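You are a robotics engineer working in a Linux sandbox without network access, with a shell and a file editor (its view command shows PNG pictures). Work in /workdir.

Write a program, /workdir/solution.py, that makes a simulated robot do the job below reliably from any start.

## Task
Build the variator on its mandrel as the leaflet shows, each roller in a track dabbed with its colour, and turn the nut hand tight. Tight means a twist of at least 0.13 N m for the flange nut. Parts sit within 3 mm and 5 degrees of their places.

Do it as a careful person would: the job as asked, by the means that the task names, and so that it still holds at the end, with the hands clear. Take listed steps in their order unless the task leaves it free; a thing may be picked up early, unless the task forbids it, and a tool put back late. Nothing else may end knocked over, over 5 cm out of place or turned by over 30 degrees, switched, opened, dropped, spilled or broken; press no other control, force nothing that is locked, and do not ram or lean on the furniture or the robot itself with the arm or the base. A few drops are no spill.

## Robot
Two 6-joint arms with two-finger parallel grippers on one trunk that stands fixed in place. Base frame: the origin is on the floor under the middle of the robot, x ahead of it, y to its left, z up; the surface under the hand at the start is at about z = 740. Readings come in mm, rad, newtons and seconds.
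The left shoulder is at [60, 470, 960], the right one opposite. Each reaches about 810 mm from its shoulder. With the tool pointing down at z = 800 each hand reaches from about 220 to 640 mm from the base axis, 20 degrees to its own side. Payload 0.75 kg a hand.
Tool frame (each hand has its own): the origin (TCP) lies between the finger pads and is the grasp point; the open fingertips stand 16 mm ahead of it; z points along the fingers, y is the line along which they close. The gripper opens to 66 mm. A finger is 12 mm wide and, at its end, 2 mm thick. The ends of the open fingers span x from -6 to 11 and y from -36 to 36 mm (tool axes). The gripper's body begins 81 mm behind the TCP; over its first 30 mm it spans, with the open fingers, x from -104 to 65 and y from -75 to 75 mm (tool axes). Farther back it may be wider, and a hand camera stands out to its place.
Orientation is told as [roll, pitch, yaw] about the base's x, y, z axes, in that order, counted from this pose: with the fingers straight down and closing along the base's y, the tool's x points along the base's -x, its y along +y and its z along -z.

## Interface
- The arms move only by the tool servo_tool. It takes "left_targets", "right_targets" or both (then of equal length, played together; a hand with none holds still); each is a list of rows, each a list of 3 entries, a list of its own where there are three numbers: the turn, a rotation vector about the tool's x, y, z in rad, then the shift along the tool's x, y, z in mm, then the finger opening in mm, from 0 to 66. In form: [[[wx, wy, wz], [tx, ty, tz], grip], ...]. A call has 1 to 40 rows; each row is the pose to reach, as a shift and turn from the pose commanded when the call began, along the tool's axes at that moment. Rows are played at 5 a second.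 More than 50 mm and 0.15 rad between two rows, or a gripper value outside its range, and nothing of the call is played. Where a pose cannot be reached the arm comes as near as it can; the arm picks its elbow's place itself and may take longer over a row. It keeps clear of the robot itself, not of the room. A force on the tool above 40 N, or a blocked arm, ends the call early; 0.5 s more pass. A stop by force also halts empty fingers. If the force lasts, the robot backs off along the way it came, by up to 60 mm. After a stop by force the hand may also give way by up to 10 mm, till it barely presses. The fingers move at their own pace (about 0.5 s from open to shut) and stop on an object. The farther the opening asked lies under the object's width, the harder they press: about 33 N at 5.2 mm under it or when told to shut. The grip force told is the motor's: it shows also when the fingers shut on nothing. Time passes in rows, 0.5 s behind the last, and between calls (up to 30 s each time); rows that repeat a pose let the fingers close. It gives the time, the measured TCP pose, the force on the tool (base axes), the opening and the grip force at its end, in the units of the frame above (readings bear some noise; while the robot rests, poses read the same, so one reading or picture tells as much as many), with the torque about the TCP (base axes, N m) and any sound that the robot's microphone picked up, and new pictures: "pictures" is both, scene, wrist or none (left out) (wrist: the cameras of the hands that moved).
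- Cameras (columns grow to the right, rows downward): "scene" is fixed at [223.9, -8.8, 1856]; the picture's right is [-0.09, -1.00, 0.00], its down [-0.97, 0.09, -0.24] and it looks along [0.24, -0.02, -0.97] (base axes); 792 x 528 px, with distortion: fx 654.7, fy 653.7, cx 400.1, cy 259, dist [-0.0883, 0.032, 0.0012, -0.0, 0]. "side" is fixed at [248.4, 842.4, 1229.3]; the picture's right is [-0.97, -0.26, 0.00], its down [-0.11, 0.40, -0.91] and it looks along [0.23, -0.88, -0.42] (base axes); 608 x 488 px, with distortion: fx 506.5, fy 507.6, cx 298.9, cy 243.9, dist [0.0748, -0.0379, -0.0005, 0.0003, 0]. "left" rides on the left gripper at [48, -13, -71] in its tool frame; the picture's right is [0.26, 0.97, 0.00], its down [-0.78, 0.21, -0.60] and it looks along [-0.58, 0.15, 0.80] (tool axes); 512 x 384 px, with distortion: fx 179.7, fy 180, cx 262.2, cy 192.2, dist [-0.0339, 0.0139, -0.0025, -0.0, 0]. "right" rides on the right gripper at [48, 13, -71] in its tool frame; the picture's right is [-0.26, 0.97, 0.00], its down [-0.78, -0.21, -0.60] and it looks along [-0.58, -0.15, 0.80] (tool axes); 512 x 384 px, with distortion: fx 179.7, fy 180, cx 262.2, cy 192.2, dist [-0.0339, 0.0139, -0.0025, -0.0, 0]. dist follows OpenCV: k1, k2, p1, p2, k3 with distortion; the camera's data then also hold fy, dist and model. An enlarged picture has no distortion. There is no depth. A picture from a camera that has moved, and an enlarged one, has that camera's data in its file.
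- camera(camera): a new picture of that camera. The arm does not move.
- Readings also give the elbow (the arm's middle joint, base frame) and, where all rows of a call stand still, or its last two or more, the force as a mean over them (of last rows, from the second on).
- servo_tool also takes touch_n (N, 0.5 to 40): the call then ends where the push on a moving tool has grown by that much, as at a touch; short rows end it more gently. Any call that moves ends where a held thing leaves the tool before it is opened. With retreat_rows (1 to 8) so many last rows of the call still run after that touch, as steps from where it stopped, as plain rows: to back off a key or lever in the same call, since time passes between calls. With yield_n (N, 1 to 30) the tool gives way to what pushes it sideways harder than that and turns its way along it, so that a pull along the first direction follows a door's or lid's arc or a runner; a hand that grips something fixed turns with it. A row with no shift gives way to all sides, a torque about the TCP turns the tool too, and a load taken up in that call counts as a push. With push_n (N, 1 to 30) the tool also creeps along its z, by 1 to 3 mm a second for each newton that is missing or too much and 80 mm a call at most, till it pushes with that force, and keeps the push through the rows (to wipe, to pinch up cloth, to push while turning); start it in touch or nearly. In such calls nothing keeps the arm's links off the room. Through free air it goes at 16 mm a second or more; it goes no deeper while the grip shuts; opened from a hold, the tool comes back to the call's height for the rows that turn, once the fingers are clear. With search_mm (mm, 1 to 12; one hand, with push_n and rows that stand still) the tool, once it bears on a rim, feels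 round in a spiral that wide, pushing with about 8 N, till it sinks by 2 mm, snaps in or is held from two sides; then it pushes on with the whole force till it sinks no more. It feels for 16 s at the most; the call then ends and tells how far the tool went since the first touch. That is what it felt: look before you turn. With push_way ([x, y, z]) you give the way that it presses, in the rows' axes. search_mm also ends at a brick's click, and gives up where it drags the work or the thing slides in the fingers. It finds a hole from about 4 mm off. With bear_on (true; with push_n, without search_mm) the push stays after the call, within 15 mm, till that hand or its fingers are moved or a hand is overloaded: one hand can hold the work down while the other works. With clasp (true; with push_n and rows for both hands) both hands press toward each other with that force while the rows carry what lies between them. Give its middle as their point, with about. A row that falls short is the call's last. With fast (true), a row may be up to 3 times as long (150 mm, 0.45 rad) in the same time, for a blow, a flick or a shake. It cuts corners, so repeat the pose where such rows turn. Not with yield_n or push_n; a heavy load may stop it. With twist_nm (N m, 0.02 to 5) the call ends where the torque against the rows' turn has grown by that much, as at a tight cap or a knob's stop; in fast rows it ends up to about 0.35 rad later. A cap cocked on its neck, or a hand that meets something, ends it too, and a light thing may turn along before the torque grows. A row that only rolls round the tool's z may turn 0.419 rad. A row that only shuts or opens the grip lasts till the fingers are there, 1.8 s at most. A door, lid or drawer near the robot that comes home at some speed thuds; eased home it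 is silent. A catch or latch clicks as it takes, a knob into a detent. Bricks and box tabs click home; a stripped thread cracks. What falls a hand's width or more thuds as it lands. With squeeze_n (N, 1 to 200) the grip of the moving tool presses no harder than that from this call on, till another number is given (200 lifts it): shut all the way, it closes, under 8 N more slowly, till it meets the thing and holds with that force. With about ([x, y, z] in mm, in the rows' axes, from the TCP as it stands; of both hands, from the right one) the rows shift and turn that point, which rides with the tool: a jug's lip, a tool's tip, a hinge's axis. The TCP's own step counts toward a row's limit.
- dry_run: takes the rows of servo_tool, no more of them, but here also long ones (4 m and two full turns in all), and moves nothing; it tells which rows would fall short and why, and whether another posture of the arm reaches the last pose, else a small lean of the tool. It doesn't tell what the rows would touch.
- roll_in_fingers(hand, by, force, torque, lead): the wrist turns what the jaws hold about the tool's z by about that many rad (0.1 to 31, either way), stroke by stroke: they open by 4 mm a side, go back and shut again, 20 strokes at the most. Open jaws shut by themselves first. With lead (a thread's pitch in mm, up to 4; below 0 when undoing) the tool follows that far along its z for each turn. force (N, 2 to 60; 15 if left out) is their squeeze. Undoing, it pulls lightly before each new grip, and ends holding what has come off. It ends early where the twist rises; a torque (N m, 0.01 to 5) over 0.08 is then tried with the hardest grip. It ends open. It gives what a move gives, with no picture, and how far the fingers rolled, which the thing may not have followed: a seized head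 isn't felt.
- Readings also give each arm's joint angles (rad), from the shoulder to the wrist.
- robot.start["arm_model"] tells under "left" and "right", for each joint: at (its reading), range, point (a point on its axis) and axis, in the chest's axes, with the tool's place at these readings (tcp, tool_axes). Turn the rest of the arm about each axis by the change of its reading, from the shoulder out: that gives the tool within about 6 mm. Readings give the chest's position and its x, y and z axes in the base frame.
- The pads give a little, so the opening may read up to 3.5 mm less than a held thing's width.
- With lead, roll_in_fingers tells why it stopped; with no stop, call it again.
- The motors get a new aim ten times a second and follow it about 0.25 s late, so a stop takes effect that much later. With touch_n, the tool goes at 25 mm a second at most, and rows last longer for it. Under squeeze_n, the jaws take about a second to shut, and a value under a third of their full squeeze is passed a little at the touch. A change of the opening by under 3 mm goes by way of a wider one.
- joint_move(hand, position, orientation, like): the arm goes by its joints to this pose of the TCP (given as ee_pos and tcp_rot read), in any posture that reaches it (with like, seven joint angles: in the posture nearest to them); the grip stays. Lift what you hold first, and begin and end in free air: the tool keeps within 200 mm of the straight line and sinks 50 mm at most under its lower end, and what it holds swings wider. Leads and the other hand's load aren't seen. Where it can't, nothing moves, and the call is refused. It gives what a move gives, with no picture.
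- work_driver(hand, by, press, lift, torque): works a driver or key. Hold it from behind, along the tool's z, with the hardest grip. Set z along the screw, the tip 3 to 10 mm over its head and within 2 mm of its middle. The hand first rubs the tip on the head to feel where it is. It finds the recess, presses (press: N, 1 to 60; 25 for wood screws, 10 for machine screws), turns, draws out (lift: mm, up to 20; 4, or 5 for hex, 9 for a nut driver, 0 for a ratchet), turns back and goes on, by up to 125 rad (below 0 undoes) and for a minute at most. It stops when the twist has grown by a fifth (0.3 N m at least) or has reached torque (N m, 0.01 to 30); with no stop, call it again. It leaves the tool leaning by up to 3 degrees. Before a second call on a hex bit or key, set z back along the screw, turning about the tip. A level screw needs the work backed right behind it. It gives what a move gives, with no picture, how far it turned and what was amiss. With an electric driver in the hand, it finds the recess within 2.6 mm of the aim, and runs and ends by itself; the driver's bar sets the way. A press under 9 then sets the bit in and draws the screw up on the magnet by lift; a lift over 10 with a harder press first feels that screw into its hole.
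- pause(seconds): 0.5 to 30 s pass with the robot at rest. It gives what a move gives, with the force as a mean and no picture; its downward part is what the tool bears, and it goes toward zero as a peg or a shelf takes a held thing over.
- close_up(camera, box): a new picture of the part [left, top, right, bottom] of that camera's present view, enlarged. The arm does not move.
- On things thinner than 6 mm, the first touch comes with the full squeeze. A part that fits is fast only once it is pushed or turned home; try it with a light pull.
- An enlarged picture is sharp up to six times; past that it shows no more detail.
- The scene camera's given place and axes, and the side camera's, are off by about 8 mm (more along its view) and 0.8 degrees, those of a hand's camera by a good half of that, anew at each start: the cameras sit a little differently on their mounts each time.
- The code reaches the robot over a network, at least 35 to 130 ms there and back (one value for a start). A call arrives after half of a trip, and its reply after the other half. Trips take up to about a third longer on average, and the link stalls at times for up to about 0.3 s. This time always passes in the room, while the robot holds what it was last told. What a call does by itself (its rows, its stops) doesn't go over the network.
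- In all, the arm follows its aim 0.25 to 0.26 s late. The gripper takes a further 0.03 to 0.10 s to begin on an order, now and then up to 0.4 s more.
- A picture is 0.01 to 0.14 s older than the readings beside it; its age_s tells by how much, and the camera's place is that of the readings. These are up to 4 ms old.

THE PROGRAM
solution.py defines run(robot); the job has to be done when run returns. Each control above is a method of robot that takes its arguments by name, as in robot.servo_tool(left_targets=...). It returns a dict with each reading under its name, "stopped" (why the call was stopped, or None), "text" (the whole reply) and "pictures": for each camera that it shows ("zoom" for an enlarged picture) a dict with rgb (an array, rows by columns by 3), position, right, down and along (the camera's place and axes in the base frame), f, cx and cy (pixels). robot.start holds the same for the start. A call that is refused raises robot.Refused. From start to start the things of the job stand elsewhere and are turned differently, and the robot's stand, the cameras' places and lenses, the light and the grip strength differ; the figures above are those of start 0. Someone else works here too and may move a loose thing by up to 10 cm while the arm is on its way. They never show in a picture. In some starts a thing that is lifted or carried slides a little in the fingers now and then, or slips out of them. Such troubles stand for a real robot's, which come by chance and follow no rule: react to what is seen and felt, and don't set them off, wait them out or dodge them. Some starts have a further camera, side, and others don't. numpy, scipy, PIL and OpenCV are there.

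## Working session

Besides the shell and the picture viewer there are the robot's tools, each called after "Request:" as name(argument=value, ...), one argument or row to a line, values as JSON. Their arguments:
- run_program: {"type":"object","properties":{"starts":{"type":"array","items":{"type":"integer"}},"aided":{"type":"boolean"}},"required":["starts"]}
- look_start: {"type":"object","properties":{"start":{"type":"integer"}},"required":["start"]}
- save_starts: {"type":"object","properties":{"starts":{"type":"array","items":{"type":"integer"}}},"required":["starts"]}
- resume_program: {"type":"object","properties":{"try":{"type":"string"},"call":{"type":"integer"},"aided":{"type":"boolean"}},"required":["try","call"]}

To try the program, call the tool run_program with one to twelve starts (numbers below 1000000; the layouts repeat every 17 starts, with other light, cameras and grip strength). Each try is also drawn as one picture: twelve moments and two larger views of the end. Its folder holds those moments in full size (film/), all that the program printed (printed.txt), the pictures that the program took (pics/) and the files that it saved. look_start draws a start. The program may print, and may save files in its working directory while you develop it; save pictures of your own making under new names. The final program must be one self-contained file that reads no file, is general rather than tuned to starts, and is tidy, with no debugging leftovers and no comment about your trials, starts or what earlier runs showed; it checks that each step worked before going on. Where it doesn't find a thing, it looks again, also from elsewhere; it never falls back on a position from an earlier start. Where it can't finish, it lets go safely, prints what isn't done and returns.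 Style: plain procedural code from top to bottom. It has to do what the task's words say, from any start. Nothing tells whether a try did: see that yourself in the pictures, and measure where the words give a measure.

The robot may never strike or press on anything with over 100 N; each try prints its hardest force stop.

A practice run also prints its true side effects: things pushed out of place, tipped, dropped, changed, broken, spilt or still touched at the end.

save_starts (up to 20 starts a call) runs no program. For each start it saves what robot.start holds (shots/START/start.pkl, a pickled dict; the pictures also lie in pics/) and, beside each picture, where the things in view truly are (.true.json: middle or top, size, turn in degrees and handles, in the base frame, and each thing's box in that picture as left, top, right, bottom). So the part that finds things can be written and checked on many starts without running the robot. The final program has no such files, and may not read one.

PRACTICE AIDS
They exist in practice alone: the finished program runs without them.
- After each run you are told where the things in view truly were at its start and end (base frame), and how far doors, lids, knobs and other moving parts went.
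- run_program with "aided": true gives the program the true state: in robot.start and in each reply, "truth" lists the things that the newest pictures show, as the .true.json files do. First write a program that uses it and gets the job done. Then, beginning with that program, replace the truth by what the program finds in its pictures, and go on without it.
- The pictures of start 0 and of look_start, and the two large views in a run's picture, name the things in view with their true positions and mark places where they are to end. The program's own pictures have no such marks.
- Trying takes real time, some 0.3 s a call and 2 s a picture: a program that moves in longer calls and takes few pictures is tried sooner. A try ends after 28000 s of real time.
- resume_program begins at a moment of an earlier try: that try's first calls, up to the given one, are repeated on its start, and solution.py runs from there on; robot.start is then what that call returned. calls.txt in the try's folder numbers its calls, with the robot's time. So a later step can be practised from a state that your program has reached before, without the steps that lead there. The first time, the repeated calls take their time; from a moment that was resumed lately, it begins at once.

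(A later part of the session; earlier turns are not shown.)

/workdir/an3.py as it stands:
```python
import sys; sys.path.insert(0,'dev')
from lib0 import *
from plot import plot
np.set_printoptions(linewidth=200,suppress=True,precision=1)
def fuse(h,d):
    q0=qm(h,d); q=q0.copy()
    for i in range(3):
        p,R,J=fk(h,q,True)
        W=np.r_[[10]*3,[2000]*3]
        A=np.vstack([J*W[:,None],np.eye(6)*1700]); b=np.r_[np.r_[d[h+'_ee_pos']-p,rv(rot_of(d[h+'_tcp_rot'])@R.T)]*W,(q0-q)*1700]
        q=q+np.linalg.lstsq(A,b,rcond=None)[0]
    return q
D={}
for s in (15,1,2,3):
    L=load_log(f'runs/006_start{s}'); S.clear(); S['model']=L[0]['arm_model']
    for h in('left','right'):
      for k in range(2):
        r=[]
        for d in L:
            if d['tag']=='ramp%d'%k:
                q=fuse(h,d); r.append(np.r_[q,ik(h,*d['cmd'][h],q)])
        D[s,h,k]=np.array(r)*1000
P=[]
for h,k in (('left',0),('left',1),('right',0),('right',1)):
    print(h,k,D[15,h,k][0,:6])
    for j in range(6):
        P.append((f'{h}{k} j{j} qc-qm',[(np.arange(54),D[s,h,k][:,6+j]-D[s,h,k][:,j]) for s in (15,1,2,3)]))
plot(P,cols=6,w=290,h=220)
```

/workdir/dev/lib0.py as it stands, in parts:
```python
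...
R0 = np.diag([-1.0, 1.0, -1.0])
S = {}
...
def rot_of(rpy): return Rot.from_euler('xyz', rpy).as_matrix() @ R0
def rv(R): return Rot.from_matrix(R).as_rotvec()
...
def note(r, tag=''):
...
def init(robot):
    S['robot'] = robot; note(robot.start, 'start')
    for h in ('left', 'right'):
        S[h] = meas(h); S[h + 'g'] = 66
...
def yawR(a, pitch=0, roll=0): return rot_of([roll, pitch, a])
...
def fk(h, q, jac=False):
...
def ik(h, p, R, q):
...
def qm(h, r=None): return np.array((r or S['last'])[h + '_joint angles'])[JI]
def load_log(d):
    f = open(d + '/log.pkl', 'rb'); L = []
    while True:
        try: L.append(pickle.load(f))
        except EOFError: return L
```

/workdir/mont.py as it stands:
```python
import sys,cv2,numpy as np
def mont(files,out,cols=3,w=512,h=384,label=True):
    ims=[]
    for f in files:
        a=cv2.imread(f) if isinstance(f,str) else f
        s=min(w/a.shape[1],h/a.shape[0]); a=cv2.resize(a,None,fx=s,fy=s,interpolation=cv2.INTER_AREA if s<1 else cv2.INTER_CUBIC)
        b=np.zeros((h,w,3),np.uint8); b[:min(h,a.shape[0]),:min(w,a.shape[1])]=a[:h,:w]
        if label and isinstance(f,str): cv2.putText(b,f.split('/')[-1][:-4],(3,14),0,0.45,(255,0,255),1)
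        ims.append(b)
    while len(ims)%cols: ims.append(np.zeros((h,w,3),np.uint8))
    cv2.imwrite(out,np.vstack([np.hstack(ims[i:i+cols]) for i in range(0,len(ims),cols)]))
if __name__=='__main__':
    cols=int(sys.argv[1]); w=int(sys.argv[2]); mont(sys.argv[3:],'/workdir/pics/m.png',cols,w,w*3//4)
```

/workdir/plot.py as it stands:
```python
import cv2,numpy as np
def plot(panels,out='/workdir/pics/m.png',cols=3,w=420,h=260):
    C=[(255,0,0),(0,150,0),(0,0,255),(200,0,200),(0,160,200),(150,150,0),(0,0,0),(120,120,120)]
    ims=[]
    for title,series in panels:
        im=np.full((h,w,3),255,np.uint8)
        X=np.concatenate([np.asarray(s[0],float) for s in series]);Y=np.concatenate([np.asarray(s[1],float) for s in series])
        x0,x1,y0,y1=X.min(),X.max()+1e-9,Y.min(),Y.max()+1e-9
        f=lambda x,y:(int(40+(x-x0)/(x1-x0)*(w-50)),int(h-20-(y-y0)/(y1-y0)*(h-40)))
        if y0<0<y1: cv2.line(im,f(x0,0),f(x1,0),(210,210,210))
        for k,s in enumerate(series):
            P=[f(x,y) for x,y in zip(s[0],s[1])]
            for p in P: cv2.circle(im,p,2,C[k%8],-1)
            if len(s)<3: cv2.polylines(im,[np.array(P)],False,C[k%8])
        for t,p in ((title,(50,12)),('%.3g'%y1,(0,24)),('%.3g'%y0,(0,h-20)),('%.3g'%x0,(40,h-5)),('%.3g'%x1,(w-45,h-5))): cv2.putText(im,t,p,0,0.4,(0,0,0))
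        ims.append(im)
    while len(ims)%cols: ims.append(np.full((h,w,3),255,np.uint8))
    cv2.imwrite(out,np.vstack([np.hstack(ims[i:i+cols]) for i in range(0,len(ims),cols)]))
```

View /workdir/pics/m.png

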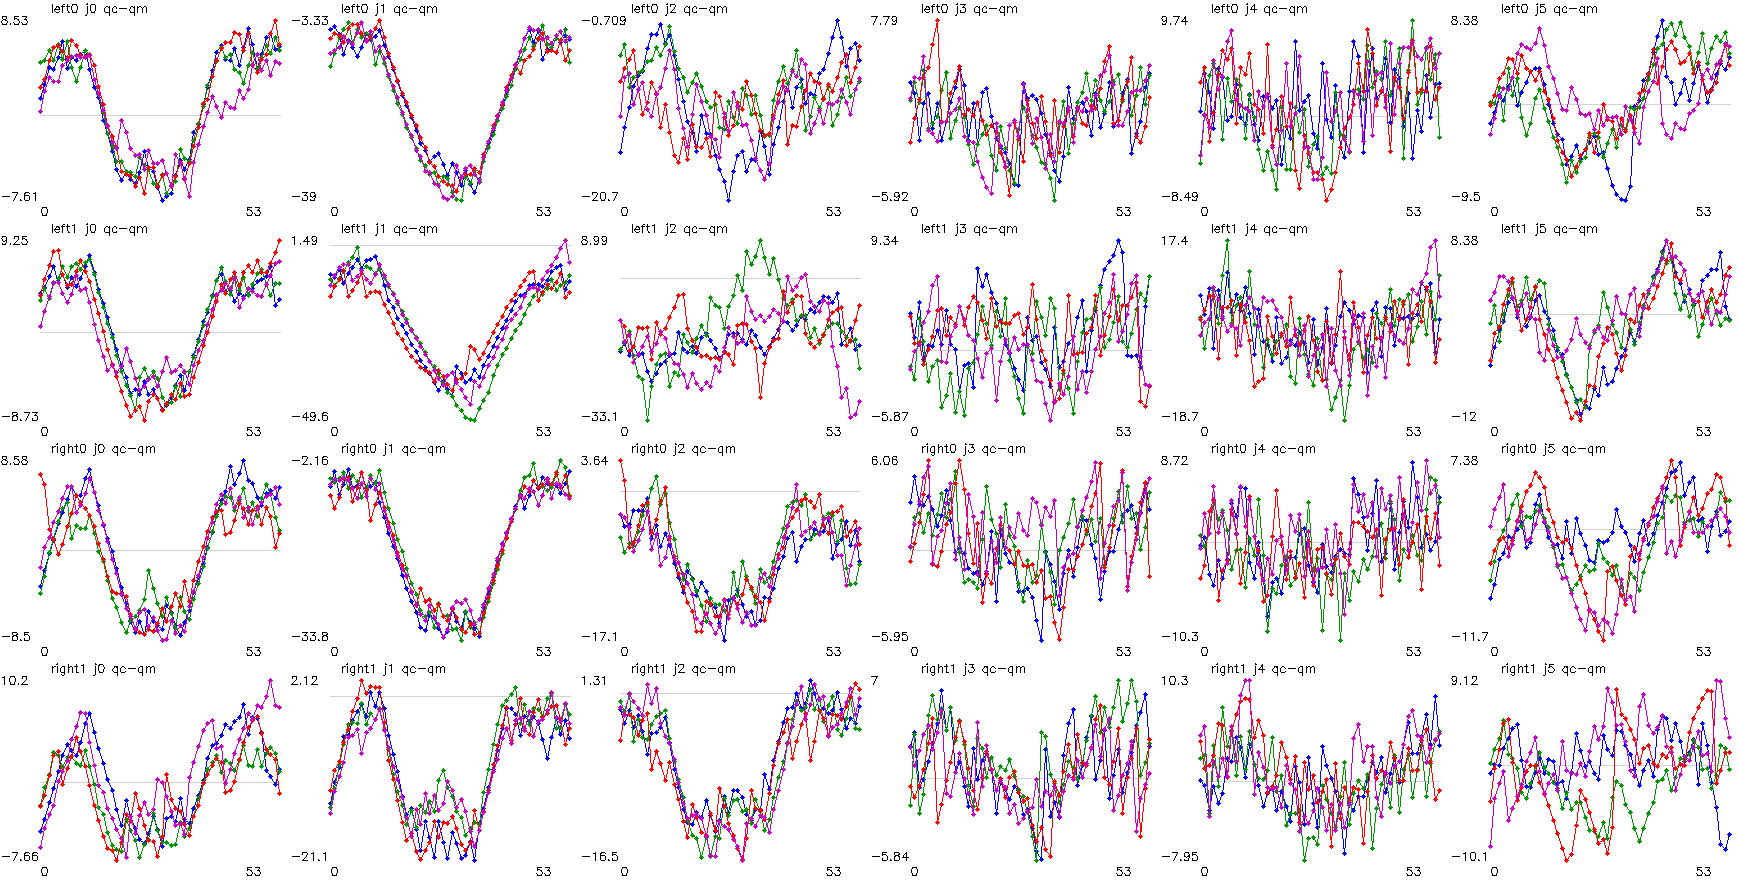

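```bash
cd /workdir; cat >> an3.py <<'E'
P=[]
for h,k in (('left',0),('left',1),('right',0)):
    E={}
    for s in (15,1,2,3):
        r=D[s,h,k]/1000
        E[s]=np.array([np.r_[fk(h,x[:6])[0]-fk(h,x[6:])[0],1000*rv(fk(h,x[:6])[1]@fk(h,x[6:])[1].T)] for x in r])
    for j in range(6): P.append((f'{h}{k} {"xyzRPY"[j]} meas-cmd',[(np.arange(54),E[s][:,j]) for s in E]))
for j in range(6): P.append((f'left0 j{j} qm',[(np.arange(54),D[s,'left',0][:,j]) for s in (15,1)]))
plot(P,cols=6,w=290,h=220)
E
python3 an3.py
```

```text
left 0 [ 590.2  494.1 1329.2   -1.  1345.   592.7]
left 1 [ 598.4  827.3  829.1   -1.9 1011.     7.4]
right 0 [ 675.9  406.4 1678.7   -1.4 1072.9  378.9]
right 1 [ 290.  -106.7 2406.6   -0.7  863.8  -14.7]
```

View /workdir/pics/m.png

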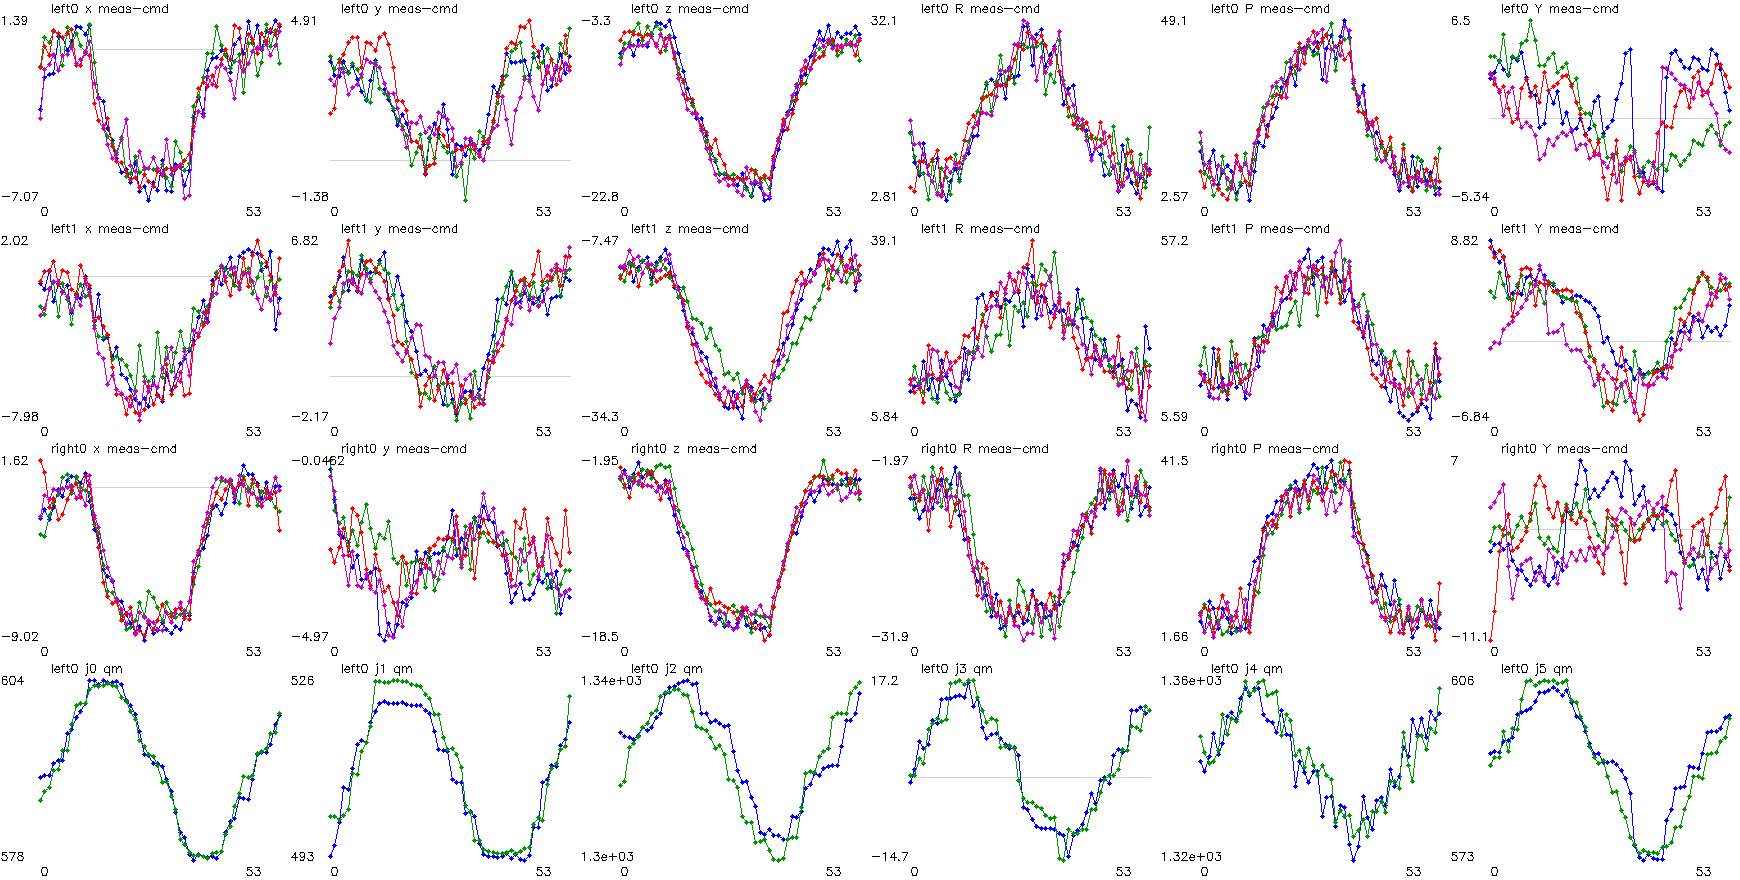

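```bash
cd /workdir; cat > dev/e4.py <<'E'
def run(robot):
    init(robot)
    P = dict(left=([463, 200, 930], yawR(0)), right=([500, -100, 900], yawR(0.7, -0.6)))
    for h in P:
        p, R = P[h]
        q = ik(h, np.array(p, float), R, qm(h))
        r = note(robot.joint_move(hand=h, position=p, orientation=Rot.from_matrix(R @ R0).as_euler('xyz').tolist(), like=np.insert(q, 2, 0).tolist()), 'jm')
        S[h] = (np.array(p, float), R)
    def step(d, n, hold, tag, **kw):
        for h in P:
            p0, Rc = S[h]
            t = Rc.T @ np.array(d, float)
            rows = [[[0, 0, 0], (t * k / n).tolist(), 66] for k in range(1, n + 1)]
            kw[h + '_targets'] = rows + rows[-1:] * hold
            S[h] = (p0 + d, Rc)
        note(robot.servo_tool(**kw), tag)
    step([0, 0, -20], 2, 0, 'down')
    for i in range(8): step([0, 0, 0], 1, 0, 'zero')
    for i in range(4): note(robot.pause(seconds=0.5), 'pause')
    for i in range(6): step([0, 0, 0], 1, 4, 'zero5')
    for i in range(8): step([0, 0, -0.2], 1, 0, 'tiny')
    for i in range(8): step([0, 0, -1], 1, 3, 'hold')
    for i in range(3): note(robot.pause(seconds=0.5), 'pause')
    for i in range(8): step([0, 0, -2], 4, 0, 'touch', touch_n=20)
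E
cat dev/lib0.py dev/e4.py > solution.py
```

```text
(no output)
```

Request:
run_program(
  starts=[15],
)

```text
start 15: the program ran to its end; ended at 55 s after 48 calls; force stops 0; side effects: none; picture: runs/007_start15/film.png
truly, at the start (base frame, mm): variator mandrel middle [463.0, 112.0, 809.0], turned -90.0 degrees; copper shim middle [367.0, 480.0, 758.0], turned -94.0 degrees; pulley boss middle [308.0, 34.0, 763.0], turned -38.0 degrees; red restrictor ring middle [357.0, 341.0, 759.0], turned -94.0 degrees; sliding pulley face middle [514.0, 310.0, 771.0], turned -5.0 degrees; yellow roller middle [362.0, -94.0, 758.0], turned 180.0 degrees; blue roller middle [407.0, -94.0, 758.0], turned 180.0 degrees; yellow roller middle [362.0, -142.0, 758.0], turned 180.0 degrees; blue roller middle [407.0, -142.0, 758.0], turned 180.0 degrees; yellow roller middle [362.0, -190.0, 758.0], turned 180.0 degrees; blue roller middle [407.0, -190.0, 758.0], turned 180.0 degrees; ramp plate middle [389.0, -338.0, 749.0], turned 144.0 degrees; nylon slider middle [332.0, -151.0, 756.0], turned -169.0 degrees; nylon slider middle [288.0, -85.0, 747.0], turned -79.0 degrees; nylon slider middle [414.0, 11.0, 747.0], turned 60.0 degrees; starter gear middle [512.0, -232.0, 758.0], turned -90.0 degrees
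truly, at the end (base frame, mm): variator mandrel middle [463.0, 112.0, 809.0], turned -90.0 degrees; copper shim middle [367.0, 480.0, 758.0], turned -94.0 degrees; pulley boss middle [308.0, 34.0, 763.0], turned -38.0 degrees; red restrictor ring middle [357.0, 341.0, 759.0], turned -94.0 degrees; sliding pulley face middle [514.0, 310.0, 771.0], turned -5.0 degrees; yellow roller middle [362.0, -94.0, 758.0], turned 180.0 degrees; blue roller middle [407.0, -94.0, 758.0], turned 180.0 degrees; yellow roller middle [362.0, -142.0, 758.0], turned 180.0 degrees; blue roller middle [407.0, -142.0, 758.0], turned 180.0 degrees; yellow roller middle [362.0, -190.0, 758.0], turned 180.0 degrees; blue roller middle [407.0, -190.0, 758.0], turned 180.0 degrees; ramp plate middle [389.0, -338.0, 749.0], turned 144.0 degrees; nylon slider middle [332.0, -151.0, 756.0], turned -169.0 degrees; nylon slider middle [288.0, -85.0, 747.0], turned -79.0 degrees; nylon slider middle [414.0, 11.0, 747.0], turned 60.0 degrees; starter gear middle [512.0, -232.0, 758.0], turned -90.0 degrees
```

```bash
cd /workdir; cat > an4.py <<'E'
import sys,glob; sys.path.insert(0,'dev')
from lib0 import *
np.set_printoptions(linewidth=200,suppress=True,precision=1,floatmode='fixed',sign=' ')
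L=load_log(sorted(glob.glob('runs/*'))[-1])
for d in L[3:]:
    print(d['tag'].ljust(6),d['time_s'],*[np.r_[d[h+'_ee_pos']-d['cmd'][h][0],1000*rv(rot_of(d[h+'_tcp_rot'])@d['cmd'][h][1].T)] for h in('left','right')])
E
python3 an4.py
```

```text
down   4.1 [-0.5  0.6 -2.6  9.0  9.0  2.0] [-3.1  0.0 -6.0 -9.1 10.7  7.0]
zero   4.9 [-0.6  0.7 -3.0  9.0  9.0  2.0] [-3.1 -0.2 -6.8 -9.1 10.7  7.0]
zero   5.6 [-0.6  0.9 -3.0  9.0  9.0  2.0] [-3.1 -0.3 -7.0 -9.7 11.4  7.0]
zero   6.4 [-0.7  1.0 -3.2  9.0 11.0  2.0] [-3.1 -0.4 -7.2 -9.7 11.4  7.0]
zero   7.2 [-0.7  1.1 -3.4  9.0 11.0  2.0] [-3.2 -0.7 -7.4 -9.7 11.4  7.0]
zero   7.9 [-0.7  0.9 -3.8  9.0 11.0  2.0] [-3.2 -0.8 -7.5 -9.7 11.4  7.0]
zero   8.7 [-0.8  1.0 -4.0  9.0 11.0  2.0] [-3.3 -0.9 -7.7 -9.7 11.4  7.0]
zero   9.4 [-0.8  1.0 -4.1 10.0 11.0  1.9] [ -3.3  -1.0  -7.9 -11.0  13.0   7.0]
zero   10.2 [-0.9  1.1 -4.3 11.0 12.0  1.9] [ -3.2  -1.0  -8.3 -11.0  13.0   5.0]
pause  11.3 [-0.9  1.2 -4.4 11.0 12.0  1.9] [ -3.2  -1.1  -8.5 -11.0  13.0   5.0]
pause  12.3 [-1.0  1.2 -4.6 11.0 12.0  1.9] [ -3.2  -1.2  -8.7 -11.0  13.0   5.0]
pause  13.4 [-1.0  1.3 -4.8 11.0 12.0  1.9] [ -3.3  -1.6  -8.6 -11.0  13.0   5.0]
pause  14.4 [-1.2  1.6 -4.9 11.0 14.0  1.9] [ -3.3  -1.7  -8.8 -12.3  14.5   5.0]
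zero5  16.0 [-1.3  1.6 -5.1 11.0 14.0  1.9] [ -3.3  -1.9  -9.1 -12.3  14.5   5.0]
zero5  17.6 [-1.4  1.7 -5.4 12.0 14.0  1.9] [ -3.4  -1.6  -9.4 -12.3  14.5   5.0]
zero5  19.1 [-1.4  1.7 -5.8 12.0 14.0  1.9] [ -3.4  -1.8  -9.6 -12.3  14.5   5.0]
zero5  20.7 [-1.5  1.7 -6.0 12.0 16.0  1.9] [ -3.4  -1.9  -9.8 -12.9  15.3   5.0]
zero5  22.3 [-1.5  1.8 -6.1 12.0 16.0  1.9] [ -3.3  -2.0 -10.1 -12.9  15.3   5.0]
zero5  23.8 [-1.6  1.8 -6.3 12.0 16.0  1.9] [ -3.3  -2.1 -10.3 -12.9  15.3   5.0]
tiny   24.6 [-1.4  1.6 -6.1 12.0 14.0  1.9] [ -3.3  -2.2 -10.2 -12.9  15.3   5.0]
tiny   25.4 [-1.4  1.6 -6.0 12.0 14.0  1.9] [ -3.3  -2.2 -10.1 -12.9  15.3   5.0]
tiny   26.1 [-1.4  1.7 -6.0 12.0 14.0  1.9] [ -3.3  -2.3  -9.9 -12.9  15.3   5.0]
tiny   26.9 [-1.4  1.7 -5.8 12.0 14.0  1.9] [ -3.2  -2.4  -9.8 -14.2  14.2   5.9]
tiny   27.7 [-1.5  1.7 -5.7 12.0 16.0  1.9] [ -3.1  -2.6  -9.4 -14.2  14.2   5.9]
tiny   28.4 [-1.5  1.7 -5.6 12.0 16.0  1.9] [ -2.8  -2.4  -9.1 -13.6  13.4   5.9]
tiny   29.2 [-1.0  1.4 -5.6 10.0 12.0 -0.1] [ -2.9  -2.5  -9.0 -13.6  13.4   5.9]
tiny   30.0 [-1.3  1.6 -6.2 10.0 14.0 -0.1] [ -2.9  -2.5  -8.9 -13.6  13.4   5.9]
hold   31.3 [-2.1  2.0 -6.7 10.0 14.0 -0.1] [ -2.7  -2.4  -8.1 -13.6  13.4   5.9]
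hold   32.7 [-2.1  2.1 -5.9 10.0 14.0 -0.1] [ -2.7  -2.2  -8.5 -13.6  13.4   5.9]
hold   34.1 [-1.7  1.7 -5.5 10.0 14.0 -0.1] [ -2.7  -2.2  -7.8 -13.6  13.4   5.9]
hold   35.4 [-1.1  1.5 -5.7 10.0 12.0 -0.1] [-2.2 -1.8 -6.5 -9.0  9.4  6.4]
hold   36.8 [-0.7  1.2 -5.1  9.0 10.0 -0.0] [ -2.3  -1.9  -6.4 -11.0  10.4   5.9]
hold   38.2 [-0.7  1.2 -4.6  9.0  8.0 -0.0] [ -2.2  -2.0  -6.7 -10.3   9.6   3.9]
hold   39.5 [-0.9  1.1 -4.8  7.0  8.0 -0.0] [ -2.4  -2.0  -6.9 -11.6  11.1   3.9]
hold   40.9 [-0.8  1.0 -4.3  7.0  8.0 -0.0] [-2.3 -1.7 -6.3 -9.0  9.4  4.4]
pause  42.0 [-0.9  1.1 -4.6  9.0  8.0 -0.0] [-2.4 -1.7 -6.5 -9.0  9.4  4.4]
pause  43.0 [-1.1  1.2 -4.8  9.0 10.0 -0.0] [ -2.5  -1.8  -6.8 -11.6  11.1   3.9]
pause  44.1 [-1.1  1.2 -5.2  9.0 10.0 -0.0] [ -2.6  -1.9  -7.0 -11.6  11.1   3.9]
touch  45.4 [-0.8  1.2 -4.7  9.0 10.0 -0.0] [ -2.3  -2.0  -6.6 -10.9   7.8   2.8]
touch  46.8 [-1.0  1.1 -4.4  9.0  8.0 -0.0] [ -2.3  -1.8  -7.6 -11.0  10.4   3.9]
touch  48.2 [-1.3  1.2 -5.6  9.0 10.0 -0.0] [ -2.1  -1.7  -7.3 -10.3   9.6   3.9]
touch  49.5 [-0.9  1.0 -4.1  9.0 10.0 -0.0] [ -2.3  -2.0  -7.3 -10.3   9.6   3.9]
touch  50.9 [-1.3  1.4 -4.9  9.0 10.0 -0.0] [ -2.6  -2.2  -8.3 -13.5  13.4   3.9]
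touch  52.3 [-1.1  1.1 -3.7  9.0 10.0 -0.0] [ -2.4  -2.3  -8.2 -12.3  11.9   3.9]
touch  53.6 [-1.2  1.2 -3.9  7.0  8.0 -0.0] [ -2.3  -1.9  -7.4 -11.0  10.4   3.9]
touch  55.0 [-1.4  1.3 -4.3  9.0 10.0 -0.0] [ -2.3  -2.0  -7.1 -10.9  10.4   1.9]
```

```bash
cd /workdir
cat > dev/a_base.py <<'E'
import numpy as np
import cv2
from scipy.spatial.transform import Rotation

cv2.setNumThreads(1)
UP = np.array([0.0, 0.0, 1.0])
DOWN = np.diag([-1.0, 1.0, -1.0])
TABLE = 740.0
HANDS = ("left", "right")
SHOULDER = {"left": np.array([60.0, 470.0, 960.0]), "right": np.array([60.0, -470.0, 960.0])}
SIGN = {"left": np.array([-1, 1, 1, -1, 1, -1]), "right": np.ones(6)}
UPPER, CRANK, FORE, HAND = 305.85, 0.19595, 300.0, 199.75
W = {}


def rz(a):
    c, s = np.cos(a), np.sin(a)
    o = 0 * c
    return np.moveaxis(np.array([[c, -s, o], [s, c, o], [o, o, o + 1]]), (0, 1), (-2, -1))


def ry(a):
    c, s = np.cos(a), np.sin(a)
    o = 0 * c
    return np.moveaxis(np.array([[c, o, s], [o, o + 1, o], [-s, o, c]]), (0, 1), (-2, -1))


def turn(v):
    return cv2.Rodrigues(np.array(v, float))[0]


def rotvec(R):
    return Rotation.from_matrix(R).as_rotvec()


def pose(p=(0, 0, 0), R=np.eye(3)):
    p, R = np.asarray(p, float), np.asarray(R, float)
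    T = np.zeros(np.broadcast_shapes(p.shape[:-1], R.shape[:-2]) + (4, 4))
    T[..., :3, :3], T[..., :3, 3], T[..., 3, 3] = R, p, 1
    return T


def inv(T):
    R = np.swapaxes(T[..., :3, :3], -1, -2)
    return pose(-(R @ T[..., :3, 3:])[..., 0], R)


def apply(T, X):
    return np.asarray(X, float) @ T[:3, :3].T + T[:3, 3]


def shifted(T, d):
    return pose(T[..., :3, 3] + d, T[..., :3, :3])


def unit(v):
    return v / (np.linalg.norm(v, axis=-1, keepdims=True) + 1e-12)


def wrap(a, period=2 * np.pi):
    return (a + period / 2) % period - period / 2


def tool_axes(yaw, tilt):
    """Fingers down, turned by yaw, their tips then swung by tilt away from the hand camera."""
    return rz(yaw) @ ry(-tilt) @ DOWN


def forward(h, q):
    A = rz(q[..., 0])
    B = A @ ry(q[..., 1] + q[..., 2])
    R = B @ rz(q[..., 3]) @ ry(q[..., 4]) @ rz(q[..., 5])
    p = SHOULDER[h] + UPPER * (A @ ry(q[..., 1] + CRANK))[..., 2] + FORE * B[..., 2] + HAND * R[..., 2]
    return pose(p, R)


def inverse(h, T):
    """Joint angles for tool poses; a pose out of reach gives a straight elbow."""
    w = T[..., :3, 3] - HAND * T[..., :3, 2] - SHOULDER[h]
    r = np.hypot(w[..., 0], w[..., 1])
    bend = np.arccos(np.clip((r * r + w[..., 2] ** 2 - UPPER ** 2 - FORE ** 2) / (2 * UPPER * FORE), -1, 1))
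    q0 = np.arctan2(w[..., 1], w[..., 0])
    q1 = np.arctan2(r, w[..., 2]) - np.arctan2(FORE * np.sin(bend), UPPER + FORE * np.cos(bend)) - CRANK
    M = np.swapaxes(rz(q0) @ ry(q1 + bend + CRANK), -1, -2) @ T[..., :3, :3]
    return np.stack([q0, q1, bend + CRANK, np.arctan2(M[..., 1, 2], M[..., 0, 2]),
                     np.arccos(np.clip(M[..., 2, 2], -1, 1)), np.arctan2(M[..., 2, 1], -M[..., 2, 0])], -1)
E
cat > dev/g1.py <<'E'
import pickle, time
def log(tag, r, **kw):
    d = {k: v for k, v in r.items() if k not in ('pictures', 'text')}
    d['pictures'] = {c: {k: v for k, v in p.items() if k != 'rgb'} for c, p in r.get('pictures', {}).items()}
    d['tag'] = tag; d.update(kw)
    d['files'] = {}
    for c, p in r.get('pictures', {}).items():
        W['n'] = W.get('n', 0) + 1
        d['files'][c] = f = 'v%03d_%s.png' % (W['n'], c)
        cv2.imwrite(f, p['rgb'][..., ::-1])
    pickle.dump(d, open('log.pkl', 'ab'))
    return r
def readq(h, r):
    return inverse(h, pose(r[h + '_ee_pos'], Rotation.from_euler('xyz', r[h + '_tcp_rot']).as_matrix() @ DOWN))
def lag(q, d):
    reach = UPPER * np.sin(q[1] + CRANK) * 0.9 + FORE * np.sin(q[1] + q[2]) * 0.5
    e1 = -0.002 - 0.004 * reach / 400 if d[1] > 0 else -0.006 - 0.036 * reach / 400
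    return np.array([0.005 * d[0], e1, -0.009 + 0.004 * d[2], 0.001 * d[3], 0.002 * d[4], 0.004 * d[5]])
def sync(h):
    T = forward(h, W['q', h]); q = W['q', h]
    r = W['robot'].joint_move(hand=h, position=T[:3, 3].tolist(), orientation=Rotation.from_matrix(T[:3, :3] @ DOWN).as_euler('xyz').tolist(), like=np.insert(q * SIGN[h], 2, 0).tolist())
    W['c', h] = q.copy(); W['q', h] = readq(h, r)
def go(h, way, grip=66, tag='', **kw):
    qs = []; q0 = W['q', h]
    for q in way:
        T0, T1 = forward(h, q0), forward(h, q)
        n = int(max(1, np.ceil(np.linalg.norm(T1[:3, 3] - T0[:3, 3]) / 35), np.ceil(np.linalg.norm(rotvec(T0[:3, :3].T @ T1[:3, :3])) / 0.1), np.ceil(np.abs(q - q0).max() / 0.1)))
        d = np.sign(q - q0)
        qs += [q0 + (q - q0) * k / n + lag(q, d) for k in range(1, n + 1)]
        q0 = q
    qs.append(qs[-1])
    while qs:
        part, qs = qs[:40], qs[40:]
        D = inv(forward(h, W['c', h])) @ forward(h, np.array(part))
        rows = [[rotvec(x[:3, :3]).tolist(), x[:3, 3].tolist(), grip] for x in D]
        r = W['robot'].servo_tool(**{h + '_targets': rows}, **(kw if not qs else {}))
        W['c', h] = part[-1]; W['q', h] = readq(h, r)
    log('go', r, hand=h, want=way[-1], dirs=d, qc=part[-1], q=W['q', h], label=tag)
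    if r['stopped']: print(tag, r['stopped'])
    return r
def high(h, q, z=950):
    T = forward(h, q)
    return inverse(h, shifted(T, [0, 0, max(0, z - T[2, 3])]))
def shot(c, view, X, rad, tag):
    d = np.array(X) - view['position']
    x = np.array([d @ view['right'], d @ view['down'], d @ view['along']])
    u = np.array([view['cx'], view['cy']]) + view['f'] * x[:2] / x[2]
    H, Wd = view['rgb'].shape[:2]
    s = max(view['f'] * rad / x[2], H / 12)
    u = np.clip(u, [s * Wd / H, s], [Wd - s * Wd / H, H - s])
    return log('zoom', W['robot'].close_up(camera=c, box=[int(u[0] - s * Wd / H), int(u[1] - s), int(u[0] + s * Wd / H), int(u[1] + s)]), cam=c, label=tag)
def view(h, X, dyaw, tilt, zmin, rad, tag, grip=66):
    X = np.array(X, float); s = X - SHOULDER[h]
    R = tool_axes(np.arctan2(s[1], s[0]) + np.radians(dyaw), np.radians(tilt))
    a = R @ unit(np.array([-0.5, 0.15 if h == 'left' else -0.15, 0.87]))
    c = np.array([48, -13 if h == 'left' else 13, -71.0])
    for dist in np.arange(90, 400, 5):
        p = X - a * dist - R @ c
        if min((p + R @ np.array(x))[2] for x in ([0, 0, 16], [62, 0, -70], [-104, 0, -81])) > zmin: break
    q = inverse(h, pose(p, R))
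    if q[2] < 0.6 or q[4] < 0.15 or abs(q[5]) > 3: print('skip', tag, dyaw, tilt); return
    r = go(h, [high(h, W['q', h], max(zmin + 60, 900)), high(h, q, max(zmin + 60, 900)), q], grip, tag, pictures='wrist')
    shot(h, r['pictures'][h], X, rad, tag)
def park(h):
    go(h, [high(h, W['q', h]), inverse(h, pose([330, 400 if h == 'left' else -400, 1020], tool_axes(0, 0)))], tag='park')
def start(robot):
    W['robot'] = robot
    log('start', robot.start)
    for h in HANDS:
        W['q', h] = readq(h, robot.start); sync(h)
def where(name, k=0):
    return [t['centre'] for t in W['robot'].start['truth'] if name in t['name']][k]
E
cat > dev/e5.py <<'E'
def run(robot):
    start(robot)
    P = robot.start['pictures']
    M = where('mandrel')
    for c in ('scene', 'side'): shot(c, P[c], np.array(robot.start['left_ee_pos']) + [0, 0, 70], 130, 'hand')
    park('right'); park('left')
    for c in ('scene', 'side'):
        log('cam', robot.camera(camera=c), cam=c)
        for n, r in (('mandrel', 85), ('face', 70), ('ramp', 60), ('gear', 70), ('boss', 40)): shot(c, P[c], where(n), r, n)
    h = 'left'
    for dy, t in ((0, -10), (40, 15), (-50, 25), (0, 45)): view(h, np.array(M) + [0, 0, 5], dy, t, 900, 95, 'mandrel')
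    view(h, np.array(M) + [0, 0, 55], 0, 40, 860, 35, 'tip')
    for dy, t in ((0, -30), (60, -15), (-70, 0), (120, 20), (0, 30)): view(h, where('face'), dy, t, 820, 75, 'face')
    for n in ('boss', 'ring', 'shim'):
        for dy, t in ((0, 0), (30, 25)): view(h, where(n), dy, t, 815 if n == 'boss' else 785, 40, n)
    park(h); h = 'right'
    for dy, t in ((0, -10), (50, 15), (0, 35)): view(h, where('ramp'), dy, t, 795, 65, 'ramp')
    for dy, t in ((0, 0), (-40, 20)): view(h, where('gear'), dy, t, 785, 35, 'gear')
    for dy, t in ((0, 0), (20, 20)): view(h, np.array(where('gear')) + [52, 0, 0], dy, t, 785, 35, 'washer')
    for dy, t in ((0, 0), (70, 20)): view(h, where('yellow'), dy, t, 785, 35, 'roller')
    for k in range(3):
        for dy, t in ((-40, 10), (40, 20)): view(h, where('slider', k), dy, t, 780, 30, 'slider')
    park(h)
E
cat dev/a_base.py dev/g1.py dev/e5.py > solution.py
```

```text
(no output)
```

Request:
run_program(
  starts=[13,11],
  aided=true,
)

```text
start 13: the program crashed; ended at 39 s after 31 calls; force stops 0; side effects: var mandrel is still touched; picture: runs/008_start13/film.png
truly, at the start (base frame, mm): variator mandrel middle [358.0, 22.0, 809.0], turned 1.0 degrees; copper shim middle [381.0, 330.0, 758.0], turned -101.0 degrees; pulley boss middle [413.0, 234.0, 772.0], turned 172.0 degrees; red restrictor ring middle [353.0, 193.0, 759.0], turned -101.0 degrees; sliding pulley face middle [550.0, 175.0, 771.0], turned 56.0 degrees; yellow roller middle [347.0, -152.0, 758.0], turned 172.0 degrees; blue roller middle [391.0, -158.0, 758.0], turned 172.0 degrees; yellow roller middle [340.0, -199.0, 758.0], turned 172.0 degrees; blue roller middle [384.0, -206.0, 758.0], turned 172.0 degrees; yellow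 roller middle [333.0, -247.0, 758.0], turned 172.0 degrees; blue roller middle [377.0, -253.0, 758.0], turned 172.0 degrees; ramp plate middle [488.0, -201.0, 764.0], turned -98.0 degrees; nylon slider middle [631.0, -281.0, 747.0], turned -13.0 degrees; nylon slider middle [411.0, -277.0, 756.0], turned 29.0 degrees; nylon slider middle [564.0, -288.0, 756.0], turned -177.0 degrees; starter gear middle [475.0, -310.0, 758.0], turned -98.0 degrees
truly, at the end (base frame, mm): variator mandrel middle [358.0, 22.0, 809.0], turned 1.0 degrees; copper shim middle [381.0, 330.0, 758.0], turned -101.0 degrees; pulley boss middle [413.0, 234.0, 772.0], turned 172.0 degrees; red restrictor ring middle [353.0, 193.0, 759.0], turned -101.0 degrees; sliding pulley face middle [550.0, 175.0, 771.0], turned 56.0 degrees; yellow roller middle [347.0, -152.0, 758.0], turned 172.0 degrees; blue roller middle [391.0, -158.0, 758.0], turned 172.0 degrees; yellow roller middle [340.0, -199.0, 758.0], turned 172.0 degrees; blue roller middle [384.0, -206.0, 758.0], turned 172.0 degrees; yellow roller middle [333.0, -247.0, 758.0], turned 172.0 degrees; blue roller middle [377.0, -253.0, 758.0], turned 172.0 degrees; ramp plate middle [488.0, -201.0, 764.0], turned -98.0 degrees; nylon slider middle [631.0, -281.0, 747.0], turned -13.0 degrees; nylon slider middle [411.0, -277.0, 756.0], turned 29.0 degrees; nylon slider middle [564.0, -288.0, 756.0], turned -177.0 degrees; starter gear middle [475.0, -310.0, 758.0], turned -98.0 degrees
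skip face 0 -30
skip face 60 -15
face stopped in row 9 (left hand): the arm was blocked (hand on something outside); the commanded pose is now the measured one
skip face 120 20
Traceback (most recent call last):
  File "solution.py", line 171, in run
    for dy, t in ((0, -30), (60, -15), (-70, 0), (120, 20), (0, 30)): view(h, where('face'), dy, t, 820, 75, 'face')
                                                                      ~~~~^^^^^^^^^^^^^^^^^^^^^^^^^^^^^^^^^^^^^^^^^^
  File "solution.py", line 148, in view
    r = go(h, [high(h, W['q', h], max(zmin + 60, 900)), high(h, q, max(zmin + 60, 900)), q], grip, tag, pictures='wrist')
  File "solution.py", line 122, in go
    r = W['robot'].servo_tool(**{h + '_targets': rows}, **(kw if not qs else {}))
Refused: row 1 steps farther than a row can; nothing moved

start 11: the program crashed; ended at 35 s after 28 calls; force stops 0; side effects: var mandrel is still touched; picture: runs/008_start11/film.png
truly, at the start (base frame, mm): variator mandrel middle [466.0, 61.0, 809.0], turned -17.0 degrees; copper shim middle [432.0, 393.0, 758.0], turned -97.0 degrees; pulley boss middle [340.0, 331.0, 763.0], turned 107.0 degrees; red restrictor ring middle [415.0, 254.0, 759.0], turned -97.0 degrees; sliding pulley face middle [615.0, 313.0, 771.0], turned 6.0 degrees; yellow roller middle [398.0, -118.0, 758.0], turned 180.0 degrees; blue roller middle [443.0, -118.0, 758.0], turned 180.0 degrees; yellow roller middle [398.0, -166.0, 758.0], turned 180.0 degrees; blue roller middle [443.0, -166.0, 758.0], turned 180.0 degrees; yellow roller middle [398.0, -214.0, 758.0], turned 180.0 degrees; blue roller middle [443.0, -214.0, 758.0], turned 180.0 degrees; ramp plate middle [691.0, -292.0, 754.0], turned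 -115.0 degrees; nylon slider middle [342.0, -99.0, 747.0], turned 114.0 degrees; nylon slider middle [616.0, -62.0, 749.0], turned -45.0 degrees; nylon slider middle [434.0, -66.0, 746.0], turned -104.0 degrees; starter gear middle [548.0, -256.0, 758.0], turned -90.0 degrees
truly, at the end (base frame, mm): variator mandrel middle [466.0, 61.0, 809.0], turned -17.0 degrees; copper shim middle [432.0, 393.0, 758.0], turned -97.0 degrees; pulley boss middle [340.0, 331.0, 763.0], turned 107.0 degrees; red restrictor ring middle [415.0, 254.0, 759.0], turned -97.0 degrees; sliding pulley face middle [615.0, 313.0, 771.0], turned 6.0 degrees; yellow roller middle [398.0, -118.0, 758.0], turned 180.0 degrees; blue roller middle [443.0, -118.0, 758.0], turned 180.0 degrees; yellow roller middle [398.0, -166.0, 758.0], turned 180.0 degrees; blue roller middle [443.0, -166.0, 758.0], turned 180.0 degrees; yellow roller middle [398.0, -214.0, 758.0], turned 180.0 degrees; blue roller middle [443.0, -214.0, 758.0], turned 180.0 degrees; ramp plate middle [691.0, -292.0, 754.0], turned -115.0 degrees; nylon slider middle [342.0, -99.0, 747.0], turned 114.0 degrees; nylon slider middle [616.0, -62.0, 749.0], turned -45.0 degrees; nylon slider middle [434.0, -66.0, 746.0], turned -104.0 degrees; starter gear middle [548.0, -256.0, 758.0], turned -90.0 degrees
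skip mandrel 0 -10
skip face 0 -30
skip face 60 -15
face stopped in row 8 (left hand): the arm was blocked (hand on something outside); the commanded pose is now the measured one
Traceback (most recent call last):
  File "solution.py", line 171, in run
    for dy, t in ((0, -30), (60, -15), (-70, 0), (120, 20), (0, 30)): view(h, where('face'), dy, t, 820, 75, 'face')
                                                                      ~~~~^^^^^^^^^^^^^^^^^^^^^^^^^^^^^^^^^^^^^^^^^^
  File "solution.py", line 149, in view
    shot(h, r['pictures'][h], X, rad, tag)
    ~~~~^^^^^^^^^^^^^^^^^^^^^^^^^^^^^^^^^^
  File "solution.py", line 137, in shot
    return log('zoom', W['robot'].close_up(camera=c, box=[int(u[0] - s * Wd / H), int(u[1] - s), int(u[0] + s * Wd / H), int(u[1] + s)]), cam=c, label=tag)
                       ~~~~~~~~~~~~~~~~~~~^^^^^^^^^^^^^^^^^^^^^^^^^^^^^^^^^^^^^^^^^^^^^^^^^^^^^^^^^^^^^^^^^^^^^^^^^^^^^^^^^^^^^^^^^^^^^^
Refused: -118 is not a number from 0 to 512
```

```bash
cd /workdir/runs/008_start13; ls v*; python3 /workdir/mont.py 3 600 v005* v006* ../008_start11/v005* ../008_start11/v006* v008* v009*
```

```text
v001_scene.png
v002_right.png
v003_left.png
v004_side.png
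v005_zoom.png
v006_zoom.png
v007_scene.png
v008_zoom.png
v009_zoom.png
v010_zoom.png
v011_zoom.png
v012_zoom.png
v013_side.png
v014_zoom.png
v015_zoom.png
v016_zoom.png
v017_zoom.png
v018_zoom.png
v019_left.png
v020_zoom.png
v021_left.png
v022_zoom.png
v023_left.png
v024_zoom.png
v025_left.png
v026_zoom.png
v027_left.png
v028_zoom.png
v029_left.png
v030_zoom.png
```

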